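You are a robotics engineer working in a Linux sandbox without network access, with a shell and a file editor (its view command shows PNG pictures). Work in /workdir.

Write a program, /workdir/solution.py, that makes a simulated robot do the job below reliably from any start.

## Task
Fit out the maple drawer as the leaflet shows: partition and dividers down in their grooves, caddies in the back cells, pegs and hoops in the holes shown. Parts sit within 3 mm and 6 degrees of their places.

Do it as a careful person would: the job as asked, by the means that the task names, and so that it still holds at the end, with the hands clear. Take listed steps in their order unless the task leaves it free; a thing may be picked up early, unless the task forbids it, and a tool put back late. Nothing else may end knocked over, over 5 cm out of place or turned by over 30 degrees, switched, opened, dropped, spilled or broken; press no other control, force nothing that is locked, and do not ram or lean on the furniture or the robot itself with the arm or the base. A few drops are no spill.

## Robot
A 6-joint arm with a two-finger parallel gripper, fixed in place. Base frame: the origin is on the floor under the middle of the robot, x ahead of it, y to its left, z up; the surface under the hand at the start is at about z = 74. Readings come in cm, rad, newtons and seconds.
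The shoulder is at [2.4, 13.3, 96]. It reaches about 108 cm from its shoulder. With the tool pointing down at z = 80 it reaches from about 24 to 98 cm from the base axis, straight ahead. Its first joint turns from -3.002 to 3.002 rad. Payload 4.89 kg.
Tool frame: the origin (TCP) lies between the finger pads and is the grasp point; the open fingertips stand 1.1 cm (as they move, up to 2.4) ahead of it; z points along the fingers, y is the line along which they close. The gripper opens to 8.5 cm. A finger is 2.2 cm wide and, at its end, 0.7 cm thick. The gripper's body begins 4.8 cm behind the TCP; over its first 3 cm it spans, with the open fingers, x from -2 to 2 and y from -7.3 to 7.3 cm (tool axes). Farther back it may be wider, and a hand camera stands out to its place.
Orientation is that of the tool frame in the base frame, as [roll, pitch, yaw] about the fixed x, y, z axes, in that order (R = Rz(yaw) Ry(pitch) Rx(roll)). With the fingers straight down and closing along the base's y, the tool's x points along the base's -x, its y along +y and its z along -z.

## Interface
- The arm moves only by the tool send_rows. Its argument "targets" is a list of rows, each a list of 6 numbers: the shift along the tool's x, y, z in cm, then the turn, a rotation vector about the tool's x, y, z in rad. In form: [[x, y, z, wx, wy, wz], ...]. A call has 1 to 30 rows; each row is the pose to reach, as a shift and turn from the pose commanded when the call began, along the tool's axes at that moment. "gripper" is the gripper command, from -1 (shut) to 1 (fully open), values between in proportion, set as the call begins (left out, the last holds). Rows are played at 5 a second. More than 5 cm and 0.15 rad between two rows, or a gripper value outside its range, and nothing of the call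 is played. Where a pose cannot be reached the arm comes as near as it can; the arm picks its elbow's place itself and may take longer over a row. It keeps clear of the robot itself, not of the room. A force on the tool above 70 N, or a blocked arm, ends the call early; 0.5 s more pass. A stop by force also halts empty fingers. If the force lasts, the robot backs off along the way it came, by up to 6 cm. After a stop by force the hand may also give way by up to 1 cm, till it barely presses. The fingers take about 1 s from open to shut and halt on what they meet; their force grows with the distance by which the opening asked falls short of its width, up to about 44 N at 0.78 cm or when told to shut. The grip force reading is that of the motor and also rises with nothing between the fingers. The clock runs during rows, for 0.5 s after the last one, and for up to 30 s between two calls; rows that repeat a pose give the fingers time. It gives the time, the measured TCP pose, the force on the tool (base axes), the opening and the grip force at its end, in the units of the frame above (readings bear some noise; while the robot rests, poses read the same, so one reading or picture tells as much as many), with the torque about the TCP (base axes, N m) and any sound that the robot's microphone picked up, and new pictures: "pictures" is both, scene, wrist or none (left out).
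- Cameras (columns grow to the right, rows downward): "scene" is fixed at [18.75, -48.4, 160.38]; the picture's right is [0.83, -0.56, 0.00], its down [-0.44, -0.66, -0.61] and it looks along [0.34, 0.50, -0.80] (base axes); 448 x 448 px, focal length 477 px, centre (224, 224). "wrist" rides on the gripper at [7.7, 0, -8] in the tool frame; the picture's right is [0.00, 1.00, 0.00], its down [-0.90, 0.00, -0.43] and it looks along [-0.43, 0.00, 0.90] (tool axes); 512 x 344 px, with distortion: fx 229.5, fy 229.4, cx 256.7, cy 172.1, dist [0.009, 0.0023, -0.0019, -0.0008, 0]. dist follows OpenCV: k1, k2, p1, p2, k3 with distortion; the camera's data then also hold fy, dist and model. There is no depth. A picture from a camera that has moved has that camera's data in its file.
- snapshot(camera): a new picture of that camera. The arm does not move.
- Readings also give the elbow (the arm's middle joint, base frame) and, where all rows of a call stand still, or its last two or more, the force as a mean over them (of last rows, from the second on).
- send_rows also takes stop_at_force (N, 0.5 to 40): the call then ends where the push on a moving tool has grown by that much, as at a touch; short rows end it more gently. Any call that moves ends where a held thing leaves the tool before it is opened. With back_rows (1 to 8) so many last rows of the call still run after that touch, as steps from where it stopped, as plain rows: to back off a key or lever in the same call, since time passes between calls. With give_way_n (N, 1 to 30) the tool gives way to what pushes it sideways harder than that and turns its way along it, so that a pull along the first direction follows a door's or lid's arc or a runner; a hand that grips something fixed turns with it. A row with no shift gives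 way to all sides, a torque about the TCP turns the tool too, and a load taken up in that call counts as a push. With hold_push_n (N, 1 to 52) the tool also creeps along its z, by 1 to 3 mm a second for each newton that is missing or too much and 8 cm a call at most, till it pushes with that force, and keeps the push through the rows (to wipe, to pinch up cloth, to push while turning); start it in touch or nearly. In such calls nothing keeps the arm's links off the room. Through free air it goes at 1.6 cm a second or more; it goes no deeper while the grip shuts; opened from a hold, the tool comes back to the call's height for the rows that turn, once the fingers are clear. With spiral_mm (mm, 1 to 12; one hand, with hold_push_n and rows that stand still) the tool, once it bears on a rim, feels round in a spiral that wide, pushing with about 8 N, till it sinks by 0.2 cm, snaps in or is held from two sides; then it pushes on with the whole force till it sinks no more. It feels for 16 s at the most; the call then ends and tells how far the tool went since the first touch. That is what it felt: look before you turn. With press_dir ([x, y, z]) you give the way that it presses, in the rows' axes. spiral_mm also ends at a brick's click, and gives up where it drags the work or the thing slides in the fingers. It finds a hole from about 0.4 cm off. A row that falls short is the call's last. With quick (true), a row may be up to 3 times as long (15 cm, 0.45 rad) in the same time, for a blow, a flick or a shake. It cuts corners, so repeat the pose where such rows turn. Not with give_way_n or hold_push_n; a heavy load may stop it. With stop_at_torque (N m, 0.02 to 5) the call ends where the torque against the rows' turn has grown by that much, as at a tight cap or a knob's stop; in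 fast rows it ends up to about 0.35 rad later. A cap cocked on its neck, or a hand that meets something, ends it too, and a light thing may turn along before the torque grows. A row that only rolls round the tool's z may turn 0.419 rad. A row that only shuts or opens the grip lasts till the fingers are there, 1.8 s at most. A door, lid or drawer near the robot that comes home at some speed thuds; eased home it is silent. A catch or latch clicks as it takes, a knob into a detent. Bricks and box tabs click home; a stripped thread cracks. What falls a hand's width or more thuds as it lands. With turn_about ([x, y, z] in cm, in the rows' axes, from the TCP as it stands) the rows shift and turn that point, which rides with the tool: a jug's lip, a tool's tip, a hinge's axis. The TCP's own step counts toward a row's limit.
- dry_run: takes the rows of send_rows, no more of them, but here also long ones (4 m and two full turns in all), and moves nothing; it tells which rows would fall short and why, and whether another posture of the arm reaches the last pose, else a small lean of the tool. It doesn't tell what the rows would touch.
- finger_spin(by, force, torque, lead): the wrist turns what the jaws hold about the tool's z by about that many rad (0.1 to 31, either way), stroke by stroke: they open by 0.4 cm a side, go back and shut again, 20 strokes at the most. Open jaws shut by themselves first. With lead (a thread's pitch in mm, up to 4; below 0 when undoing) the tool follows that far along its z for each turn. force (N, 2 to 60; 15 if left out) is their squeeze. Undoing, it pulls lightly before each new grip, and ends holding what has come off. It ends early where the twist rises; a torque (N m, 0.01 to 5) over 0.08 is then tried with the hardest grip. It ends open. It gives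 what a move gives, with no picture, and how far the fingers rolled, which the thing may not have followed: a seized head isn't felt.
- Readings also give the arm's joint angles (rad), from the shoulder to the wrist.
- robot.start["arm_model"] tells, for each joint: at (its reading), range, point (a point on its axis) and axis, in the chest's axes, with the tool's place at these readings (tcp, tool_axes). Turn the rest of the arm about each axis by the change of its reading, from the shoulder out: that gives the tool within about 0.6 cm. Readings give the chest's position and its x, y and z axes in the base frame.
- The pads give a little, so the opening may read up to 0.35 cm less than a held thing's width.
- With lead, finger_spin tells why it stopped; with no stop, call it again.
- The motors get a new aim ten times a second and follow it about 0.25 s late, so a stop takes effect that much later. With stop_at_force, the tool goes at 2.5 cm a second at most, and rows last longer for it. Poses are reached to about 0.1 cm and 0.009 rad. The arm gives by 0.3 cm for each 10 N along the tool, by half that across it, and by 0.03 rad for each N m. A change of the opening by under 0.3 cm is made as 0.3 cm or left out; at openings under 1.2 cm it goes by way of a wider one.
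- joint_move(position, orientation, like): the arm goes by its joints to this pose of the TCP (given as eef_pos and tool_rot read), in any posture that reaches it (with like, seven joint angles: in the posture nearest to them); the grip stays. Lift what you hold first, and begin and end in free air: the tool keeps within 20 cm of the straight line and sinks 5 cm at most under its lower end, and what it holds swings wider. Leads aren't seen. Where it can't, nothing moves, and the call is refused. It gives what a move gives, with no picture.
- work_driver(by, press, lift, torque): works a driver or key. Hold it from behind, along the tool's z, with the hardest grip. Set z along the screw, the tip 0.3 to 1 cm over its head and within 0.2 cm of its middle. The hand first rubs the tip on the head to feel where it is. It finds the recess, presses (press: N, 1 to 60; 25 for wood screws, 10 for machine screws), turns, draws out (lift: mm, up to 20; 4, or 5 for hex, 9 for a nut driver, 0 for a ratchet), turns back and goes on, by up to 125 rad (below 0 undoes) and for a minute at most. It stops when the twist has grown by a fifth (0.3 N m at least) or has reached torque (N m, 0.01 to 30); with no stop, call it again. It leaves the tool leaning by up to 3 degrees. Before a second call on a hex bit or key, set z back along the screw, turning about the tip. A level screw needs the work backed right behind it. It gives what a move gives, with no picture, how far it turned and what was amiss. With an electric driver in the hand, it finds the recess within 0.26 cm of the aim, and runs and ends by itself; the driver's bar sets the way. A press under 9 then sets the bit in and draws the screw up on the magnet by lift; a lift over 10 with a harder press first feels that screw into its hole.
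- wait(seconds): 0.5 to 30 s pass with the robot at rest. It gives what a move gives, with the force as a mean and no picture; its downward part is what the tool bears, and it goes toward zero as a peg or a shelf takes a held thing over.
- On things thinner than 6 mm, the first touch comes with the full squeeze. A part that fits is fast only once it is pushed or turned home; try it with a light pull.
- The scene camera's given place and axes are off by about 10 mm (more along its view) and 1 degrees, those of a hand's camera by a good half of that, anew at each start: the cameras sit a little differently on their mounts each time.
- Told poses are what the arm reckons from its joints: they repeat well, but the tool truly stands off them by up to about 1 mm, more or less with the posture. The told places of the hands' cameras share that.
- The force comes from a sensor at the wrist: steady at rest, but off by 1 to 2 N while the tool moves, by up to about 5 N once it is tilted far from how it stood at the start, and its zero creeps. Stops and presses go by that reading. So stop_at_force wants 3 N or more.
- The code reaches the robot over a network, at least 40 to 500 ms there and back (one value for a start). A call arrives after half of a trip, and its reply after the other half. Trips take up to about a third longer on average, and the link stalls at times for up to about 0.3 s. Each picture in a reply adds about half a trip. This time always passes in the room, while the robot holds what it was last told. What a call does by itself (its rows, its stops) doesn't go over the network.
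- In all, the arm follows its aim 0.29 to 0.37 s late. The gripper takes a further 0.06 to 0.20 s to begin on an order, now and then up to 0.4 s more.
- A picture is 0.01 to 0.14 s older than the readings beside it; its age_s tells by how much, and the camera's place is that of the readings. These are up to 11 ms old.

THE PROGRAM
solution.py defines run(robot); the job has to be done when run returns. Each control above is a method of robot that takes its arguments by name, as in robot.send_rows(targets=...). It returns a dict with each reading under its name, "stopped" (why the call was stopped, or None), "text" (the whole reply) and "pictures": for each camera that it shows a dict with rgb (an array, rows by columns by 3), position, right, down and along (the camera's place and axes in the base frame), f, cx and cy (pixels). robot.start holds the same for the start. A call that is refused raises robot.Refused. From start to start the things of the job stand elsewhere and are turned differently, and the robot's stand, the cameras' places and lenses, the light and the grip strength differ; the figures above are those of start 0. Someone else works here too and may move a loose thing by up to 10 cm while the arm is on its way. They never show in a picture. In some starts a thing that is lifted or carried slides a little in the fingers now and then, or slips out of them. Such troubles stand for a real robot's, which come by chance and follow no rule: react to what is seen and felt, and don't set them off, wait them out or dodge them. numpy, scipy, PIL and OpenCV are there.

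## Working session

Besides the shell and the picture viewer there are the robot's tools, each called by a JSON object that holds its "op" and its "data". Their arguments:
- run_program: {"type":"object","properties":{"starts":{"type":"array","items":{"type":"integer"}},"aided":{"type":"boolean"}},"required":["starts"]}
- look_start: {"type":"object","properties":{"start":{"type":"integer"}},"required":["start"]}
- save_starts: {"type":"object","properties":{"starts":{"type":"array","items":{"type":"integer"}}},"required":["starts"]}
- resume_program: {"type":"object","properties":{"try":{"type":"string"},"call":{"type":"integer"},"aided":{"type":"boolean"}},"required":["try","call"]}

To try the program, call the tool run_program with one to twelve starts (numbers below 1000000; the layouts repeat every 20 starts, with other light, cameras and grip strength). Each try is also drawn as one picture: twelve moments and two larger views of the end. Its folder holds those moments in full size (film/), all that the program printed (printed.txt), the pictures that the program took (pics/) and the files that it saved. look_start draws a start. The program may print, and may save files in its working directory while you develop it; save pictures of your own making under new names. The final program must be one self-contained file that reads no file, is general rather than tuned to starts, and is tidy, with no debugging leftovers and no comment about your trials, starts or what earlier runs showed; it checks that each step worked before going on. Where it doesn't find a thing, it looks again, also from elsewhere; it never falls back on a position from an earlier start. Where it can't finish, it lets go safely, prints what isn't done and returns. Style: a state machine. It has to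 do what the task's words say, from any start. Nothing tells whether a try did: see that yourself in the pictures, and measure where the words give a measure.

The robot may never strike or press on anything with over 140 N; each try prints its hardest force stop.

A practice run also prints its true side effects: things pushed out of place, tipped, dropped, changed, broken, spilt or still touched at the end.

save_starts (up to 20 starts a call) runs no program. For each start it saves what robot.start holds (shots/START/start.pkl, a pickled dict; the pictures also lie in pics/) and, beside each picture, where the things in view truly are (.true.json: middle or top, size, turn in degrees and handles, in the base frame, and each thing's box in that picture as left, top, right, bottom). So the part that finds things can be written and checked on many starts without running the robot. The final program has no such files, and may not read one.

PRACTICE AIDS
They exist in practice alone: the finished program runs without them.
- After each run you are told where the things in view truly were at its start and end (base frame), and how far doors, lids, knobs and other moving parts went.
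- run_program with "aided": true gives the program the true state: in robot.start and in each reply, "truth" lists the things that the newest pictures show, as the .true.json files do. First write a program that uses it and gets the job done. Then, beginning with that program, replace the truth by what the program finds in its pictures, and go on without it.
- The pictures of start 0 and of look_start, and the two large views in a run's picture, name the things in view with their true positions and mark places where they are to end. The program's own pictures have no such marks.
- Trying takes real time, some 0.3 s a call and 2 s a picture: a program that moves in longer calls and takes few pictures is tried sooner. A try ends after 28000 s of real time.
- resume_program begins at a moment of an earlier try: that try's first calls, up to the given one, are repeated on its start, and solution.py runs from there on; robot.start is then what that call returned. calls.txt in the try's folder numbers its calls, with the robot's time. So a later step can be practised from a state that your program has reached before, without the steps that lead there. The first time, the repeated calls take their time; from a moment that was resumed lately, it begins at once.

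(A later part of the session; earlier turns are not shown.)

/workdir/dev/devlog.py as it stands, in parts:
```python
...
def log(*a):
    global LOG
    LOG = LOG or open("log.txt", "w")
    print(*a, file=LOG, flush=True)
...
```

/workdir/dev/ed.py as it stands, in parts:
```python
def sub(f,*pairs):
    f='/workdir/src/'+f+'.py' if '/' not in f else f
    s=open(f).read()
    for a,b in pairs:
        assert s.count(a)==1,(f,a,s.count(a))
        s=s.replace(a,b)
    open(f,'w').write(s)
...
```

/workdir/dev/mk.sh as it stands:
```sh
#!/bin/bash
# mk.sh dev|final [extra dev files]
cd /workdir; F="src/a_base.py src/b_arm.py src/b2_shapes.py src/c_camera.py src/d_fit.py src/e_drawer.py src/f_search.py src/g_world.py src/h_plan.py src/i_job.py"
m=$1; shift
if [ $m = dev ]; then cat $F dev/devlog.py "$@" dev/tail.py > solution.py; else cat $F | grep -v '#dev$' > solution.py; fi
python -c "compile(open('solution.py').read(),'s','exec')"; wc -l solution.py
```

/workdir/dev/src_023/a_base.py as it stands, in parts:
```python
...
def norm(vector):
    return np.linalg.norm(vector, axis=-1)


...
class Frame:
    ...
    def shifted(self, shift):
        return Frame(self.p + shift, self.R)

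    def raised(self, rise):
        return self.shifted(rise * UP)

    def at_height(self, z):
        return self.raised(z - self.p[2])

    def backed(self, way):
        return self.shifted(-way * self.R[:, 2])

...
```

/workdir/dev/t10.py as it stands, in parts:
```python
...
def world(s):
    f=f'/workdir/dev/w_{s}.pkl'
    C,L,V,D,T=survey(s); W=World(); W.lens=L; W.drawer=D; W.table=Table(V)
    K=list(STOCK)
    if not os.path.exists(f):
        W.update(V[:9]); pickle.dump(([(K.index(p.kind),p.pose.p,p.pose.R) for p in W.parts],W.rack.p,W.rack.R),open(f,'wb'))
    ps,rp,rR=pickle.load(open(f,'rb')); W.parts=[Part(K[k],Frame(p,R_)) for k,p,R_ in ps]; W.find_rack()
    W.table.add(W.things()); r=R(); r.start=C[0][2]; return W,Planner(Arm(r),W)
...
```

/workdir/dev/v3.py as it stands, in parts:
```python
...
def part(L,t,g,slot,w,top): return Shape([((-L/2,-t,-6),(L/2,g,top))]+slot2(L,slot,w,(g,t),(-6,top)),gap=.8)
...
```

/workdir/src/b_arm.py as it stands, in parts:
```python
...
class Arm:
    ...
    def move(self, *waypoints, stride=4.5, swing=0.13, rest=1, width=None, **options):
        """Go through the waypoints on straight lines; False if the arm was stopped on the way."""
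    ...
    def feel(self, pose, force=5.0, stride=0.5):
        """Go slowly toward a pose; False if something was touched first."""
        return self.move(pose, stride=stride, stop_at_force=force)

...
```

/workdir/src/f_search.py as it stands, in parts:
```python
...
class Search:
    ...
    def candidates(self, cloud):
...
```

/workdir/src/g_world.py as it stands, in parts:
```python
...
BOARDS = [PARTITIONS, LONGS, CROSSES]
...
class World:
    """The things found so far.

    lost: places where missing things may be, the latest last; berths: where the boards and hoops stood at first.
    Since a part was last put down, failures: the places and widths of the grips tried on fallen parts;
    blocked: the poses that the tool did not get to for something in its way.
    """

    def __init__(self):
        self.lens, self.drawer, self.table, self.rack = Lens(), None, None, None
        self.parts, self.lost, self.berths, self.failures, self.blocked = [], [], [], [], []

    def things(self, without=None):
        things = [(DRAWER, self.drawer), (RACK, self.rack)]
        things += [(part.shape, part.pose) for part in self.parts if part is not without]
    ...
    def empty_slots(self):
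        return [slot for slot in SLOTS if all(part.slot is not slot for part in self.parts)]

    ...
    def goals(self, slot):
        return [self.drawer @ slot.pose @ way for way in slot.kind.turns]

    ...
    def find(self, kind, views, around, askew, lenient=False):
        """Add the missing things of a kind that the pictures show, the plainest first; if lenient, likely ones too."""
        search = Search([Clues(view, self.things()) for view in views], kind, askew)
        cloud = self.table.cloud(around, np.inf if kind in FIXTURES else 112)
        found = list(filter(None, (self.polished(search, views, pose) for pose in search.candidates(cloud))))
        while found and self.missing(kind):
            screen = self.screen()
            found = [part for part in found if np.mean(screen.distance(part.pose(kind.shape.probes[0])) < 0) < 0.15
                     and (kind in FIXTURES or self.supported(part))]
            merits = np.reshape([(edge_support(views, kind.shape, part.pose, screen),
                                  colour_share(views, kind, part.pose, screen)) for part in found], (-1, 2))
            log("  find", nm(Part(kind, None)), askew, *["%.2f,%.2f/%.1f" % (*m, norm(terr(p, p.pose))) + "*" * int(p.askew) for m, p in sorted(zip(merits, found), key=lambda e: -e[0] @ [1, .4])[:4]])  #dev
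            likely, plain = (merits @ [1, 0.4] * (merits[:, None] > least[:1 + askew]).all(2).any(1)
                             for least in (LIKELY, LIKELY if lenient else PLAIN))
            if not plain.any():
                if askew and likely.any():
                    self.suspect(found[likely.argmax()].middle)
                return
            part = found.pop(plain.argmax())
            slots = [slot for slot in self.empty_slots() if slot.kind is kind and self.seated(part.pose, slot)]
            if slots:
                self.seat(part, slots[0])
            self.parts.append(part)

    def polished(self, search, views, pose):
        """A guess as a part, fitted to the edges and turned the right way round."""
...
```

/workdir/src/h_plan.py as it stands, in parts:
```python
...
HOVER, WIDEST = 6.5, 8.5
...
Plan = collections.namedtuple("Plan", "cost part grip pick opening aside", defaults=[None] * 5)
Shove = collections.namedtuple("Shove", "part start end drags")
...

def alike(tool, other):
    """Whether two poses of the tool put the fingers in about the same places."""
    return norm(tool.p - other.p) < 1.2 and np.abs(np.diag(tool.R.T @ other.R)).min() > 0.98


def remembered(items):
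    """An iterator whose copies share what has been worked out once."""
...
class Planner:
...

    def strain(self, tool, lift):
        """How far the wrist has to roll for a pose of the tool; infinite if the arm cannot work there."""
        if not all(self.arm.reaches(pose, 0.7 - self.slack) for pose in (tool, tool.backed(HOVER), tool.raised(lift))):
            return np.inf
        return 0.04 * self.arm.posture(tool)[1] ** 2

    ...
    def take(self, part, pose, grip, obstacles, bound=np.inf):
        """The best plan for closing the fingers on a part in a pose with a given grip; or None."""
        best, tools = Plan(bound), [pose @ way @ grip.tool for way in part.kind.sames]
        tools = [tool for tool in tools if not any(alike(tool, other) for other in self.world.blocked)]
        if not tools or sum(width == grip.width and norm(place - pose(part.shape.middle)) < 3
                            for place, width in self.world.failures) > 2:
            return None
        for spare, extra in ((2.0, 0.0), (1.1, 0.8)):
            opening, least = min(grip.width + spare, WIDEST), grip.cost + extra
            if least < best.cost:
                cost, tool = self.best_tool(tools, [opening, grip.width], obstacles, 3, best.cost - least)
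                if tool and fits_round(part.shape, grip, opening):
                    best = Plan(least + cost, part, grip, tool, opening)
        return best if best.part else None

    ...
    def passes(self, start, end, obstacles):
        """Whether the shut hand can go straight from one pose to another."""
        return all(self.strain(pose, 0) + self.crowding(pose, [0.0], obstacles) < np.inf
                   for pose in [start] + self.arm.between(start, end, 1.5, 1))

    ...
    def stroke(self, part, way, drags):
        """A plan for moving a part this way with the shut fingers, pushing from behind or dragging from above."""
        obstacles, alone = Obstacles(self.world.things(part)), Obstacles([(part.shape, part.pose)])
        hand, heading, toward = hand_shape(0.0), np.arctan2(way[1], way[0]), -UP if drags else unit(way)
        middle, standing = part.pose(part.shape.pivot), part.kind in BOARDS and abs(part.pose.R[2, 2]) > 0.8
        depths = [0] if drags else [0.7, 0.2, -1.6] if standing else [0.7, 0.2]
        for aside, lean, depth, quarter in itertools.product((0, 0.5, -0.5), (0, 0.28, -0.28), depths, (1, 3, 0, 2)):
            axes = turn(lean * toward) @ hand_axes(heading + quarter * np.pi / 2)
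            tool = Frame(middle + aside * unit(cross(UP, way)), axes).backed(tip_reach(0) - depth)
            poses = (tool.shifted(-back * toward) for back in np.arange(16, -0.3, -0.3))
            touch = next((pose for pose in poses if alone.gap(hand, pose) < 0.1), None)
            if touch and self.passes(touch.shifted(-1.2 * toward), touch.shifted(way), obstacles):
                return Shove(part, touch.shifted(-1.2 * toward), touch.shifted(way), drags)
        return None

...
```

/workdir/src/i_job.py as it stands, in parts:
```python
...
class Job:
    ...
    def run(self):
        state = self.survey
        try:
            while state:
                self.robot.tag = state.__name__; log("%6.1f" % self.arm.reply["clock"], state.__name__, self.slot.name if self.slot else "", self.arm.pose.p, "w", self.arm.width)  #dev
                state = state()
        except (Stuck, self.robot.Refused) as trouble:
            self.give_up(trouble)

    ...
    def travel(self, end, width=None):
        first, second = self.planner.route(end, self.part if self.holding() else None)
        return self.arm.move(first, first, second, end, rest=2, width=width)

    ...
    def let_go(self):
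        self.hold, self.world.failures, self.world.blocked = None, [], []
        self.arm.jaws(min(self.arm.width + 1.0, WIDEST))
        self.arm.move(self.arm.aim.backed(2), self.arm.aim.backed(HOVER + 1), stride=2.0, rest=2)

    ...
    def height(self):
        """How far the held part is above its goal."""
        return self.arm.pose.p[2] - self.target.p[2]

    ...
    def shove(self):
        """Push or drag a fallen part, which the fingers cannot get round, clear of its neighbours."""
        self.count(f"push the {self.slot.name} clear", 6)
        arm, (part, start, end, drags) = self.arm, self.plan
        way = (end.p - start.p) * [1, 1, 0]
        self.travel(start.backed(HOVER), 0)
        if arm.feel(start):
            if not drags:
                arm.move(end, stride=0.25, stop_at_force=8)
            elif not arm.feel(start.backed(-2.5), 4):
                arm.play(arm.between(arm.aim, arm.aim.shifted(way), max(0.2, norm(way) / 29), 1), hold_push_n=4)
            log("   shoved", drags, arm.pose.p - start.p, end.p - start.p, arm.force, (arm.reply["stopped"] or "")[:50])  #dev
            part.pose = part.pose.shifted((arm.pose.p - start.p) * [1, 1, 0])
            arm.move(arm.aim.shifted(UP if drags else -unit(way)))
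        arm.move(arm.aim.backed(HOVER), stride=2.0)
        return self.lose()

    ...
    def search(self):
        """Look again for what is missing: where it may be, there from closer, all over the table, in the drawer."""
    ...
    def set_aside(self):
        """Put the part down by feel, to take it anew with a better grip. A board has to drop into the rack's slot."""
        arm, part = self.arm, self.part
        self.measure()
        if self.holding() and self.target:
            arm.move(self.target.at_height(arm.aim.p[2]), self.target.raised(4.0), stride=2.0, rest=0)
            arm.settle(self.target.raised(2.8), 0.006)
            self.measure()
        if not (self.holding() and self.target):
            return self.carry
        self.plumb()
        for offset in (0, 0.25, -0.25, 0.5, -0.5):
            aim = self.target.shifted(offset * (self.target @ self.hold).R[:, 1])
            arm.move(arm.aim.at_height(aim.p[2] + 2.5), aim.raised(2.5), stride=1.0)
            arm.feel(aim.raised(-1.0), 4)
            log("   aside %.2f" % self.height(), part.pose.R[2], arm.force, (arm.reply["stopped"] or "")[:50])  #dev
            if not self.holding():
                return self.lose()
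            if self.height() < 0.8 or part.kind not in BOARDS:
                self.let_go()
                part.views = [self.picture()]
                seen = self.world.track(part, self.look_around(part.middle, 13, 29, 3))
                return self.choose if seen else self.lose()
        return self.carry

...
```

```bash
cd /workdir; cat src/f_search.py; cat dev/ed.py dev/ev.sh dev/lg.sh dev/tail.py dev/devlog.py
```

```text
# ------------------------------------------------------------------------------ finding things

TABLE_COLOUR = (0, 0, 0), (0.05, 0.045, 0.3)
STEEL = (0.14, 0.18, 0.5), (0.06, 0.04, 0.3)
QUARTER_TURNS = [turn(np.pi / 2 * np.array(steps)) for steps in
                 ((0, 0, 0), (1, 0, 0), (-1, 0, 0), (0, 1, 0), (0, -1, 0), (2, 0, 0))]
HALF_TURNS = [np.eye(3)] + [turn(np.pi * axis) for axis in np.eye(3)[::-1]]


class Clues:
    """What one picture holds beyond the known things: how far it sees, and where its other edges are."""

    def __init__(self, view, things):
        self.view, self.camera = view, view.camera
        screen, eye = sum((shape.solid.placed(pose) for shape, pose in things), Solid()), view.camera.p
        pixels = np.stack(np.meshgrid(*[np.arange(1.5, side, 4) for side in view.size]), -1)
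        depth = 100 * screen.first_hit(eye, eye + 100 * view.rays(pixels).reshape(-1, 3))
        self.depth = cv2.resize(depth.reshape(pixels.shape[:2]), view.size, interpolation=cv2.INTER_NEAREST) * view.free
        known = np.zeros_like(view.free)
        for shape, pose in things:
            _, pixels, normals = seen_outline(view, shape, pose, screen)
            for step in range(-4, 5):
                known[self.cells(pixels + step * normals[:, ::-1] * [1, -1])] = 1
        fresh = view.free > cv2.dilate(known, np.ones((3, 3), np.uint8))
        self.edge_gaps = np.array([self.gaps_to_edges(slant, fresh) for slant in np.arange(8) * np.pi / 8])

    def cells(self, pixels):
        columns, rows = np.moveaxis(np.clip(pixels + 0.5, 0, self.view.size - 1).astype(np.int32), -1, 0)
        return rows, columns

    def gaps_to_edges(self, slant, fresh):
        """Each pixel's distance, in quarter pixels, to an edge that runs at this angle."""
        normal = np.float32([-np.sin(slant), np.cos(slant)])
        crossing, strength = edge_strength(self.view, self.view.slopes, *normal)
        sides = [cv2.warpAffine(crossing, np.c_[np.eye(2), side * normal], self.view.size) for side in (-1, 1)]
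        strength = strength * fresh * (crossing >= np.maximum(*sides))
        gaps = [cv2.distanceTransform(np.uint8(strength < least), cv2.DIST_L2, 3) + extra
                for least, extra in ((0.03, 0), (0.012, 1))]
        return np.uint8(np.minimum(4 * np.minimum(*gaps), 255))

    def locate(self, points):
        """The pixels of points, their depths, and whether they would be seen."""
        local = (points - np.float32(self.camera.p)) @ np.float32(self.camera.R)
        depth = np.maximum(local[..., 2], 1)
        pixels = self.view.distort(local[..., :2] / depth[..., None]) * np.float32(self.view.focal)
        cells = self.cells(pixels + np.float32(self.view.centre))
        return local, cells, (depth > 3) & (depth < self.depth[cells] + 0.3)

    def colour_votes(self, likeness, points):
        _, cells, seen = self.locate(points)
        return likeness[cells] * seen

    def edge_votes(self, points, directions, slack):
        local, cells, seen = self.locate(points)
        way = directions @ np.float32(self.camera.R)
        way = way[..., :2] * local[..., 2:] - local[..., :2] * way[..., 2:]
        sector = np.int32(np.arctan2(way[..., 1], way[..., 0]) * (8 / np.pi) + 8.5) % 8
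        reach = 4 * (1.2 + slack * self.view.focal[0] / np.maximum(local[..., 2], 3))
        return (np.maximum(1 - self.edge_gaps[(sector, *cells)] / reach, 0) - 0.3) * seen


def likeness(view, colour, pixels=None):
    """Per pixel, from -1 to 1: how like it is to a colour, given as mean and spread beside the table's."""
    mean, spread = np.float32(colour)
    colours = view.colours if pixels is None else sample(view.colours, pixels)
    return np.clip(1.3 - (((colours - view.lens.green - mean) / spread) ** 2).sum(-1) / 5, -1, 1)


def colour_share(views, kind, pose, screen):
    """From -1 to 1: how well the pictures have a kind's colour where a thing of that kind would be."""
    points, votes = pose(kind.shape.probes[0]), []
    for view in views:
        pixels = view.project(points)
        seen = view.shows(pixels) & (screen.first_hit(view.camera.p, points) >= 1)
        votes += list(likeness(view, kind.colour, pixels[seen & (view.camera.local(points)[:, 2] > 3)]))
    return sum(votes) / max(len(votes), 1)


def pin_votes(views, pose, screen):
    """For and against a peg's steel pin being where this pose has it: a vote from each picture that should show it."""
    screen, pin, votes = screen + PEG.solid.placed(pose), pose([0, 0, -7.15]), 0.0
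    patch = list(itertools.product(np.linspace(-0.4, 0.4, 5), repeat=2))
    for view in views:
        front = pin + 0.55 * unit(view.camera.p - pin)
        pixels = view.project(front + patch @ view.camera.R.T[:2])
        clear = view.shows(pixels).all() and screen.first_hit(view.camera.p, front[None])[0] >= 1
        if clear and 3 < view.camera.local(pin)[2] < 45:
            votes += likeness(view, STEEL, pixels).max()
    return votes


def reversed_peg(views, pose, screen):
    """Whether the pictures show a peg's pin at the end where this pose has its head."""
    return pin_votes(views, pose @ PEG.turned(HALF_TURNS[2]), screen) > max(pin_votes(views, pose, screen), 0) + 0.9


class Search:
    """Looks for things of one kind in several pictures, by scoring and improving many guessed poses."""

    def __init__(self, clues, kind, fallen=False):
        self.clues, self.kind, self.shape, self.fallen = clues, kind, kind.shape, fallen
        likes = [np.float16(likeness(clue.view, kind.colour)) for clue in clues]
        self.news = [np.where((clue.depth < 100) & (like > 0), 0.5 * like, like) for clue, like in zip(clues, likes)]
        inner, edge, self.directions = map(np.float32, self.shape.probes)
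        self.inner, self.edge = inner - np.float32(self.shape.pivot), edge - np.float32(self.shape.pivot)

    def scores(self, pivots, axes, slack):
        total = np.zeros(len(pivots))
        for batch in np.array_split(np.arange(len(pivots)), 1 + len(pivots) // 3000):
            back, place = np.float32(axes[batch]).transpose(0, 2, 1), np.float32(pivots[batch, None])
            inner, edge, directions = self.inner @ back + place, self.edge @ back + place, self.directions @ back
            total[batch] = np.minimum(edge[..., 2].min(1) - TABLE_Z + slack, 0)
            for clue, colour in zip(self.clues, self.news):
                votes = clue.colour_votes(colour, inner)
                near = votes.any(1)
                total[batch[near]] += (votes[near].mean(1, dtype=float)
                                       + 2 * clue.edge_votes(edge[near], directions[near], slack).mean(1))
        return total

    def guesses(self, cloud, count):
        """Poses that put the shape on those points of the cloud where the pictures agree on its colour."""
        votes = sum(clue.colour_votes(colour, cloud) for clue, colour in zip(self.clues, self.news))
        chance = np.clip(np.float64(votes) - 0.5, 1e-3, 2) ** 2
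        seeds = cloud[RANDOM.choice(len(cloud), count, p=chance / chance.sum())]
        stances = np.array(QUARTER_TURNS if self.fallen else [axes for axes, _ in self.kind.stances])
        stance = RANDOM.integers(len(stances), size=count)
        tilts = RANDOM.normal(size=(count, 3)) * RANDOM.choice([0.03, 0.2, 0.6], (count, 1)) * self.fallen
        axes = (Rotation.from_rotvec(RANDOM.uniform(-np.pi, np.pi, (count, 1)) * UP)
                * Rotation.from_rotvec(tilts)).as_matrix() @ stances[stance]
        pivots = seeds - np.einsum("nij,nj->ni", axes, RANDOM.choice(self.inner, count))
        if not self.fallen:
            pivots[:, 2] = np.array([TABLE_Z + rise + self.shape.lying(turned)(self.shape.pivot)[2]
                                      for turned, rise in self.kind.stances])[stance]
        return pivots, axes

    def improved(self, pivots, axes, slack, brood=12):
        """Each pose, or the best of some slightly different ones."""
        steps = RANDOM.normal(size=(len(pivots), brood, 6)) * slack * (np.arange(brood) / brood)[:, None]
        steps[..., 3:] /= self.shape.radii if self.fallen else max(self.shape.size) / 3
        steps *= 1 if self.fallen else [1, 1, 0, 0, 0, 1]
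        turns = Rotation.from_rotvec(steps[..., 3:].reshape(-1, 3)).as_matrix().reshape(-1, brood, 3, 3)
        pivots, axes = pivots[:, None] + steps[..., :3], axes[:, None] @ turns if self.fallen else turns @ axes[:, None]
        scores = self.scores(pivots.reshape(-1, 3), axes.reshape(-1, 3, 3), slack).reshape(-1, brood)
        best = np.arange(len(scores)), scores.argmax(1)
        return pivots[best], axes[best], scores[best]

    def distinct(self, pivots, axes, scores, count):
        """The best poses that differ from each other."""
        spans, kept = axes.transpose(0, 2, 1) * self.shape.size[:, None] / 2, []
        for index in np.argsort(-scores)[:20 * count]:
            swings = np.minimum(norm(spans[kept] - spans[index]), norm(spans[kept] + spans[index])).max(1)
            if len(kept) < count and np.maximum(norm(pivots[kept] - pivots[index]), swings).min(initial=99) > 1.4:
                kept.append(index)
        return pivots[kept], axes[kept]

    def candidates(self, cloud):
        pivots, axes = self.guesses(np.float32(cloud), 30000 if self.fallen else 14000)
        pivots, axes = self.distinct(pivots, axes, self.scores(pivots, axes, 1.3), 200)
        for slack, count in ((1.3, 150), (1.0, 100), (0.7, 60), (0.5, 30), (0.3, 20), (0.2, 12)):
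            for _ in range(4 if self.fallen else 2):
                pivots, axes, scores = self.improved(pivots, axes, slack)
            pivots, axes = self.distinct(pivots, axes, scores, count)
        return [Frame(pivot - turned @ self.shape.pivot, turned) for pivot, turned in zip(pivots, axes)]


class Table:
    """The green table top, as a grid of points."""

    def __init__(self, views):
        self.points = np.stack(np.meshgrid(np.arange(0.0, 140), np.arange(-90.0, 90), [TABLE_Z]), -1)[:, :, 0]
        votes = 0
        for view in views:
            pixels = view.project(self.points)
            votes = votes + likeness(view, TABLE_COLOUR, pixels) * view.shows(pixels)
        self.top = ndimage.binary_opening(votes > 0.7, np.ones((4, 4)))
        self.low, self.high = self.points[self.top, :2].min(0), self.points[self.top, :2].max(0)

    def holds(self, points, margin=3):
        """Whether points are over the table; the margin allows for parts of it that glare or are hidden."""
        return ((points[..., :2] > self.low - margin) & (points[..., :2] < self.high + margin)).all(-1)

    def cloud(self, around, reach):
        """Random points in the space just over the table and within reach; only those near a point if given."""
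        low, high = self.low, self.high
        if around is not None:
            low, high = around[:2] - 20, around[:2] + 20
        points = RANDOM.uniform((*low, TABLE_Z + 0.3), (*high, TABLE_Z + 10), (100000, 3))
        inside = self.holds(points) & (norm(points[:, :2]) < reach)
        return points[inside] if inside.any() else points

    def add(self, things):
        """Count as top what these things hide of it. What is left out then is its edge and things of no concern."""
        skin = np.concatenate([pose(shape.skin)[:, :2] for shape, pose in things])
        hidden = cKDTree(skin).query(self.points[..., :2])[0] < 4
        self.top = ndimage.binary_closing(self.top | hidden, iterations=3) & self.holds(self.points, 0)

    def room(self, points):
        """How far the top reaches around each point."""
        return sample(np.float32(ndimage.distance_transform_edt(self.top)), points[:, :2] - self.points[0, 0, :2])
def sub(f,*pairs):
    f='/workdir/src/'+f+'.py' if '/' not in f else f
    s=open(f).read()
    for a,b in pairs:
        assert s.count(a)==1,(f,a,s.count(a))
        s=s.replace(a,b)
    open(f,'w').write(s)
def cut(f,a,b,new):
    f='/workdir/src/'+f+'.py' if '/' not in f else f
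    s=open(f).read(); assert s.count(a)==1,(a,s.count(a)); i=s.index(a); j=s.index(b,i+1) if b else len(s)
    open(f,'w').write(s[:i]+new+s[j:])
#!/bin/bash
# ev.sh BATCH: unusual events per start
for d in /workdir/runs/$1_*; do echo "== $(basename $d)"; awk '/^ *[0-9]+\.[0-9] /{t=$1; st=$2; nm=$3; if(st=="search"||st=="shove"||st=="set_aside"||st=="straighten"||st=="reorient") printf "%d:%s(%s) ",t,st,nm} /LOSE/{printf "[LOSE in %s%s] ",st,($0~/left the tool/?" slip":"")} /GIVE UP/{printf "GIVEUP "} /DROPPED/{printf "DROP "} END{print ""}' $d/log.txt; done
#!/bin/bash
# lg.sh RUN t0 t1 [width]: log lines between two clock times
awk -v a=$2 -v b=$3 '/^ *[0-9]+\.[0-9] /{t=$1} t>=a&&t<=b' /workdir/runs/$1/log.txt | sed 's/  */ /g' | cut -c1-${4:-170}


# ---- development only
import pickle, time, traceback
class Recorder:
    def __init__(s, robot):
        s._r = robot; s.start = robot.start; s.Refused = robot.Refused; s.tag = ""; s.n = -1
        s.k = 0; s.f = open("calls0.pks", "wb"); s.put("start", {}, robot.start)
    def put(s, name, kw, r):
        if s.f.tell() > 3e7: s.k += 1; s.f = open("calls%d.pks" % s.k, "wb")
        s.n += 1; pickle.dump((name, kw, r, s.tag), s.f); s.f.flush()
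    def __getattr__(s, name):
        f = getattr(s._r, name)
        def call(**kw):
            try:
                r = f(**kw)
            except Exception as e:
                s.put(name, kw, {"refused": str(e)}); raise
            s.put(name, kw, r); return r
        return call
_run = run
def run(robot):
    try:
        _run(Recorder(robot))
    except Exception:
        print(traceback.format_exc()[-900:])


# ---- development only
np.set_printoptions(precision=2, suppress=True, linewidth=250)
LOG = None
TRUTH = {}
def log(*a):
    global LOG
    LOG = LOG or open("log.txt", "w")
    print(*a, file=LOG, flush=True)
def nm(part):
    return {PARTITIONS: "partition", LONGS: "long", CROSSES: "cross", CADDIES: "caddy", HOOPS: "hoop", PEGS: "peg", FIXTURES[0]: "leaflet", FIXTURES[1]: "board"}[part.kind]
def set_truth(reply):
    T = reply.get("truth", [])
    T = T["things"] if isinstance(T, dict) else T
    for t in T:
        TRUTH[(t["name"], tuple(t["centre"]))] = reply["clock"]
def terr(part, pose):
    p = pose(part.shape.middle)
    c = [(np.array(k[1]), t) for k, t in TRUTH.items() if nm(part) in k[0]]
    return p - min(c, key=lambda e: norm(e[0] - p) - 0.01 * e[1])[0] if c else np.zeros(3)
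```

```bash
cd /workdir; cp -r src dev/src_024; cd dev; cat > e1.py <<'EOF'
from ed import *
sub('h_plan',
("""        for aside, lean, depth, quarter in itertools.product((0, 0.5, -0.5), (0, 0.28, -0.28), depths, (1, 3, 0, 2)):
""","""        quarters = (0, 2, 1, 3) if drags and standing else (1, 3, 0, 2)
        for aside, lean, depth, quarter in itertools.product((0, 0.5, -0.5), (0, 0.28, -0.28), depths, quarters):
"""),
("""            if touch and self.passes(touch.shifted(-1.2 * toward), touch.shifted(way), obstacles):
                return Shove(part, touch.shifted(-1.2 * toward), touch.shifted(way), drags)
""","""            start = touch and touch.shifted(-1.2 * toward)
            if start and self.untried(start) and self.passes(start, touch.shifted(way), obstacles):
                return Shove(part, start, touch.shifted(way), drags)
"""),
("""        best, tools = Plan(bound), [pose @ way @ grip.tool for way in part.kind.sames]
        tools = [tool for tool in tools if not any(alike(tool, other) for other in self.world.blocked)]
""","""        best, tools = Plan(bound), list(filter(self.untried, (pose @ way @ grip.tool for way in part.kind.sames)))
"""),
("""def alike(tool, other):
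    \"\"\"Whether two poses of the tool put the fingers in about the same places.\"\"\"
    return norm(tool.p - other.p) < 1.2 and np.abs(np.diag(tool.R.T @ other.R)).min() > 0.98


""",""),
("""    def strain(self, tool, lift):
""","""    def untried(self, tool):
        \"\"\"Whether a pose puts the fingers elsewhere than where they have been in vain.\"\"\"
        return not any(norm(tool.p - other.p) < 1.2 and np.abs(np.diag(tool.R.T @ other.R)).min() > 0.98
                       for other in self.world.blocked)

    def strain(self, tool, lift):
"""))
sub('g_world',
("""    blocked: the poses that the tool did not get to for something in its way.
""","""    blocked: the poses that the tool did not get to for something in its way, or has pushed from.
"""),
("""        found = list(filter(None, (self.polished(search, views, pose) for pose in search.candidates(cloud))))
""","""        poses = search.candidates(cloud)
        poses += [self.goals(slot)[0] for slot in self.empty_slots() if askew and slot.kind is kind]
        found = list(filter(None, (self.polished(search, views, pose) for pose in poses)))
"""))
sub('i_job',
("""        self.travel(start.backed(HOVER), 0)
""","""        self.world.blocked.append(start)
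        self.travel(start.backed(HOVER), 0)
"""),
("""        except (Stuck, self.robot.Refused) as trouble:
""","""        except Exception as trouble:
            log(traceback.format_exc())  #dev
"""),
("""        for offset in (0, 0.25, -0.25, 0.5, -0.5):
            aim = self.target.shifted(offset * (self.target @ self.hold).R[:, 1])
            arm.move(arm.aim.at_height(aim.p[2] + 2.5), aim.raised(2.5), stride=1.0)
            arm.feel(aim.raised(-1.0), 4)
""","""        highest = 0.8
        for offset in (0, 0.25, -0.25, 0.5, -0.5, 0, 0.25, -0.25):
            aim = self.target.shifted(offset * (self.target @ self.hold).R[:, 1])
            arm.move(arm.aim.at_height(aim.p[2] + highest + 1.9), aim.raised(highest + 1.9), stride=1.0)
            arm.feel(aim.raised(-1.0), 4)
            highest = max(highest, self.height())
"""),
("""            if self.height() < 0.8 or part.kind not in BOARDS:
                self.let_go()
""","""            if self.height() < max(0.8, highest - 1.0) or part.kind not in BOARDS:
                part.pose = part.pose.raised(-self.height())
                self.let_go()
"""))
EOF
python e1.py; cd ..; grep -n "alike" src/*.py dev/*.py | head; awk 'length>120 && !/#dev$/' src/*.py; dev/mk.sh dev; cat dev/rp.py | head -60
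```

```text
src/e_drawer.py:65:    alike = colours[:, 0] < np.percentile(colours[:, 0], 25)
src/e_drawer.py:67:        alike = (np.abs(colours - np.median(colours[alike], 0)) < (0.1, 0.08, 0.6)).all(1)
src/e_drawer.py:68:    return np.median(colours[alike], 0)
dev/e1.py:14:        tools = [tool for tool in tools if not any(alike(tool, other) for other in self.world.blocked)]
dev/e1.py:17:("""def alike(tool, other):
2217 solution.py
from sim import *
lib.LOG=open('/dev/null','w')
def state(run,n,p,R_):
    W,P=wrld(run); W.berths+=[(HOOP,q.pose@Frame(HOOP.foot)) for q in W.parts if q.kind is HOOPS]; fill(W,n); slot=SLOTS[n]
    part=min([q for q in W.parts if q.kind is slot.kind and not q.slot],key=lambda q:norm(q.middle-W.drawer.p))
    part.pose=part.kind.squared(Frame(p,R_)); part.views=[1]; P.arm.aim=Frame(part.middle+22*UP,hand_axes(0.5))
    return W,P,part,slot
def lean(t): return '%.2f'%angle(t.R[:,2],-UP)
def where(W,part): return '%s %s'%(W.drawer.local(part.middle).round(1),part.pose.R[2].round(1))
def recover(W,P,main,slot,steps=14):
    out=[]; seen=0
    for step in range(steps):
        if W.seated(main.pose,W.next_slot(main)): return True,out+['seated']
        first=W.empty_slots()[0]
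        k=main.kind if W.in_drawer(main) else first.kind; parts=[q for q in W.parts if q.kind is k and not q.slot]
        pl=P.plan(parts)
        if not pl: return False,out+['NONE']
        part=pl.part; tag='' if part is main else '<%s>'%nm(part); sl=W.next_slot(part); seen+=part is main
        if isinstance(pl,Shove):
            w=(pl.end.p-pl.start.p)*[1,1,0]; w=w-1.2*unit(w)*(not pl.drags); w=w/2 if part.kind is PEGS and pl.drags else w
            for k in range(6): part.pose=fall(W,part,part.pose.shifted(w/6+0.05*UP),T=0.3)
            part.pose=part.kind.squared(part.pose); out.append('shove%s %s'%(w[:2].round(),where(W,part)))
        else:
            aside=pl.aside; hold=pl.grip.tool.inverse()
            c_,e=P.place(part,hold,pl.grip.width,aside or W.goals(sl)); part.pose=e@hold; P.arm.aim=e; part.slot=None if aside else sl; part.views=[]
            (part is main or aside) and out.append(tag+'%s w%.1f c%.1f %s>%s'%('aside' if aside else 'direct',pl.grip.width,pl.cost,lean(pl.pick),lean(e))+(' '+where(W,part) if aside else ''))
            if not aside and part is main: return True,out
            part.pose=part.kind.squared(part.pose)
        if seen>5: break
    return False,out+['LOOP']
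if __name__=='__main__':
    S=pickle.load(open('cache/drops%s.pkl'%sys.argv[1],'rb')); sel=sys.argv[2]
    idx=eval(sel,dict(S=S,range=range,len=len))
    for i in idx:
        W,P,part,slot=state(*S[i]); t=time.time(); w0=where(W,part); ok,out=recover(W,P,part,slot)
        print('ok ' if ok else 'BAD',i,S[i][0][-3:],S[i][1],nm(part),w0,'|',' | '.join(out),'t%.0f'%(time.time()-t),flush=True)
```

```bash
cd /workdir/dev; export OMP_NUM_THREADS=1 OPENBLAS_NUM_THREADS=1; (python rp.py G "range(25)" > g25.txt 2>&1 &) ; sleep 45; cat g25.txt | cut -c1-200
```

```text
ok  0 155 2 long [ 0.8 31.8  0.6] [0. 0. 1.] | shove[6. 0.] [ 6.8 31.8  0.6] [-0.  0.  1.] | aside w0.8 c4.3 0.00>0.00 [ 1.9 44.3  1.4] [0. 0. 1.] | direct w0.8 c0.2 0.00>0.00 t2
ok  1 124 4 cross [-0.5 31.   0.6] [0. 0. 1.] | shove[9. 0.] [ 9.  31.1  0.6] [-0.  0.  1.] | direct w0.8 c4.4 0.00>0.00 t2
ok  2 124 0 partition [-0.6 31.2  0.8] [0. 0. 1.] | shove[6. 0.] [ 5.4 31.3  0.8] [-0. -0.  1.] | aside w1.2 c5.3 0.00>0.00 [-1.  36.1  1.6] [0. 0. 1.] | direct w1.2 c0.0 0.00>0.00 t2
ok  3 125 2 long [-0.9 31.2  0.6] [0. 0. 1.] | shove[ 6. -0.] [ 5.1 31.2  0.6] [-0.  0.  1.] | aside w0.8 c6.4 0.00>0.00 [-1.2 44.2  1.4] [0. 0. 1.] | direct w0.8 c0.8 0.00>0.00 t2
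ok  4 125 0 partition [-1.1 32.1  0.8] [0. 0. 1.] | shove[ 6. -0.] [ 4.9 32.   0.8] [-0. -0.  1.] | aside w1.2 c5.3 0.00>0.00 [-0.9 35.8  1.6] [0. 0. 1.] | direct w1.2 c0.0 0.00>0.00 t2
ok  5 126 0 partition [-0.9 31.3  0.8] [0. 0. 1.] | shove[ 6. -0.] [ 5.1 31.2  0.8] [-0. -0.  1.] | aside w1.2 c5.3 0.00>0.00 [-4.1 36.7  1.6] [0. 0. 1.] | direct w1.2 c0.0 0.00>0.00 t2
ok  6 126 1 long [-2.  31.9  0.6] [0. 0. 1.] | shove[-6.  0.] [-8.  31.9  0.6] [-0.  0.  1.] | aside w0.8 c4.3 0.00>0.00 [-4.1 45.1  1.4] [0. 0. 1.] | direct w0.8 c0.2 0.00>0.00 t3
ok  7 127 1 long [-0.9 31.2  0.6] [0. 0. 1.] | shove[ 6. -0.] [ 5.1 31.2  0.6] [-0.  0.  1.] | aside w0.8 c5.9 0.00>0.00 [-1.  40.3  1.4] [0. 0. 1.] | direct w0.8 c0.2 0.00>0.00 t2
ok  8 127 4 cross [-4.1 31.   0.6] [0. 0. 1.] | shove[ 6. -0.] [ 1.8 33.7 -0.1] [-0.  -0.8  0.6] | direct w0.8 c5.5 0.93>0.00 t3
ok  9 128 0 partition [-0.9 31.4  0.8] [0. 0. 1.] | shove[-6. -0.] [ 5.1 31.4  0.8] [-0. -0.  1.] | aside w1.2 c6.1 0.00>0.00 [ -2.3 -16.    1.6] [0. 0. 1.] | direct w1.2 c0.0 0.00>0.00 t2
ok  10 128 3 cross [-2.  31.3  0.6] [0. 0. 1.] | shove[-9. -0.] [ 7.5 31.3  0.6] [-0.  0.  1.] | aside w0.8 c6.4 0.00>0.00 [ -2.4 -24.4   1.4] [0. 0. 1.] | direct w0.8 c1.1 0.00>0.00 t4
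ok  11 129 2 long [-0.2 31.8  0.6] [0. 0. 1.] | shove[ 6. -0.] [ 5.8 31.7  0.6] [-0.  0.  1.] | aside w0.8 c4.7 0.00>0.00 [-0.3 44.9  1.4] [0. 0. 1.] | direct w0.8 c0.3 0.00>0.00 t2
ok  12 129 1 long [-0.2 31.8  0.6] [0. 0. 1.] | shove[ 6. -0.] [ 5.8 31.8  0.6] [-0.  0.  1.] | aside w0.8 c4.5 0.00>0.00 [-0.3 44.9  1.4] [0. 0. 1.] | direct w0.8 c0.3 0.00>0.00 t2
ok  13 130 1 long [-0.3 32.   0.6] [0. 0. 1.] | shove[6. 0.] [ 5.7 32.   0.6] [-0.  0.  1.] | aside w0.8 c4.7 0.00>0.00 [-1.  44.6  1.4] [0. 0. 1.] | direct w0.8 c0.2 0.00>0.00 t2
ok  14 130 2 long [-0.9 31.4  0.6] [0. 0. 1.] | shove[ 6. -0.] [ 5.1 31.3  0.6] [-0.  0.  1.] | aside w0.8 c5.9 0.00>0.00 [-1.  44.6  1.4] [0. 0. 1.] | direct w0.8 c0.2 0.00>0.00 t2
ok  15 131 3 cross [-0.5 31.6  0.6] [0. 0. 1.] | shove[9. 0.] [ 9.  31.6  0.6] [-0.  0.  1.] | direct w0.8 c4.0 0.00>0.00 t2
ok  16 131 0 partition [-0.4 31.9  0.8] [0. 0. 1.] | shove[6. 0.] [ 5.6 32.   0.8] [-0. -0.  1.] | aside w1.2 c4.9 0.00>0.00 [-0.4 36.5  1.6] [0. 0. 1.] | direct w1.2 c0.0 0.00>0.00 t2
ok  17 132 2 long [ 1.2 31.1  0.6] [0. 0. 1.] | shove[6. 0.] [ 7.2 31.1  0.6] [-0.  0.  1.] | aside w0.8 c4.4 0.00>0.00 [ 1.7 43.8  1.4] [0. 0. 1.] | direct w0.8 c0.2 0.00>0.00 t2
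ok  18 132 4 cross [ 1.2 31.4  0.6] [0. 0. 1.] | shove[9. 0.] [10.7 31.4  0.6] [-0.  0.  1.] | direct w0.8 c2.4 0.00>0.00 t2
```

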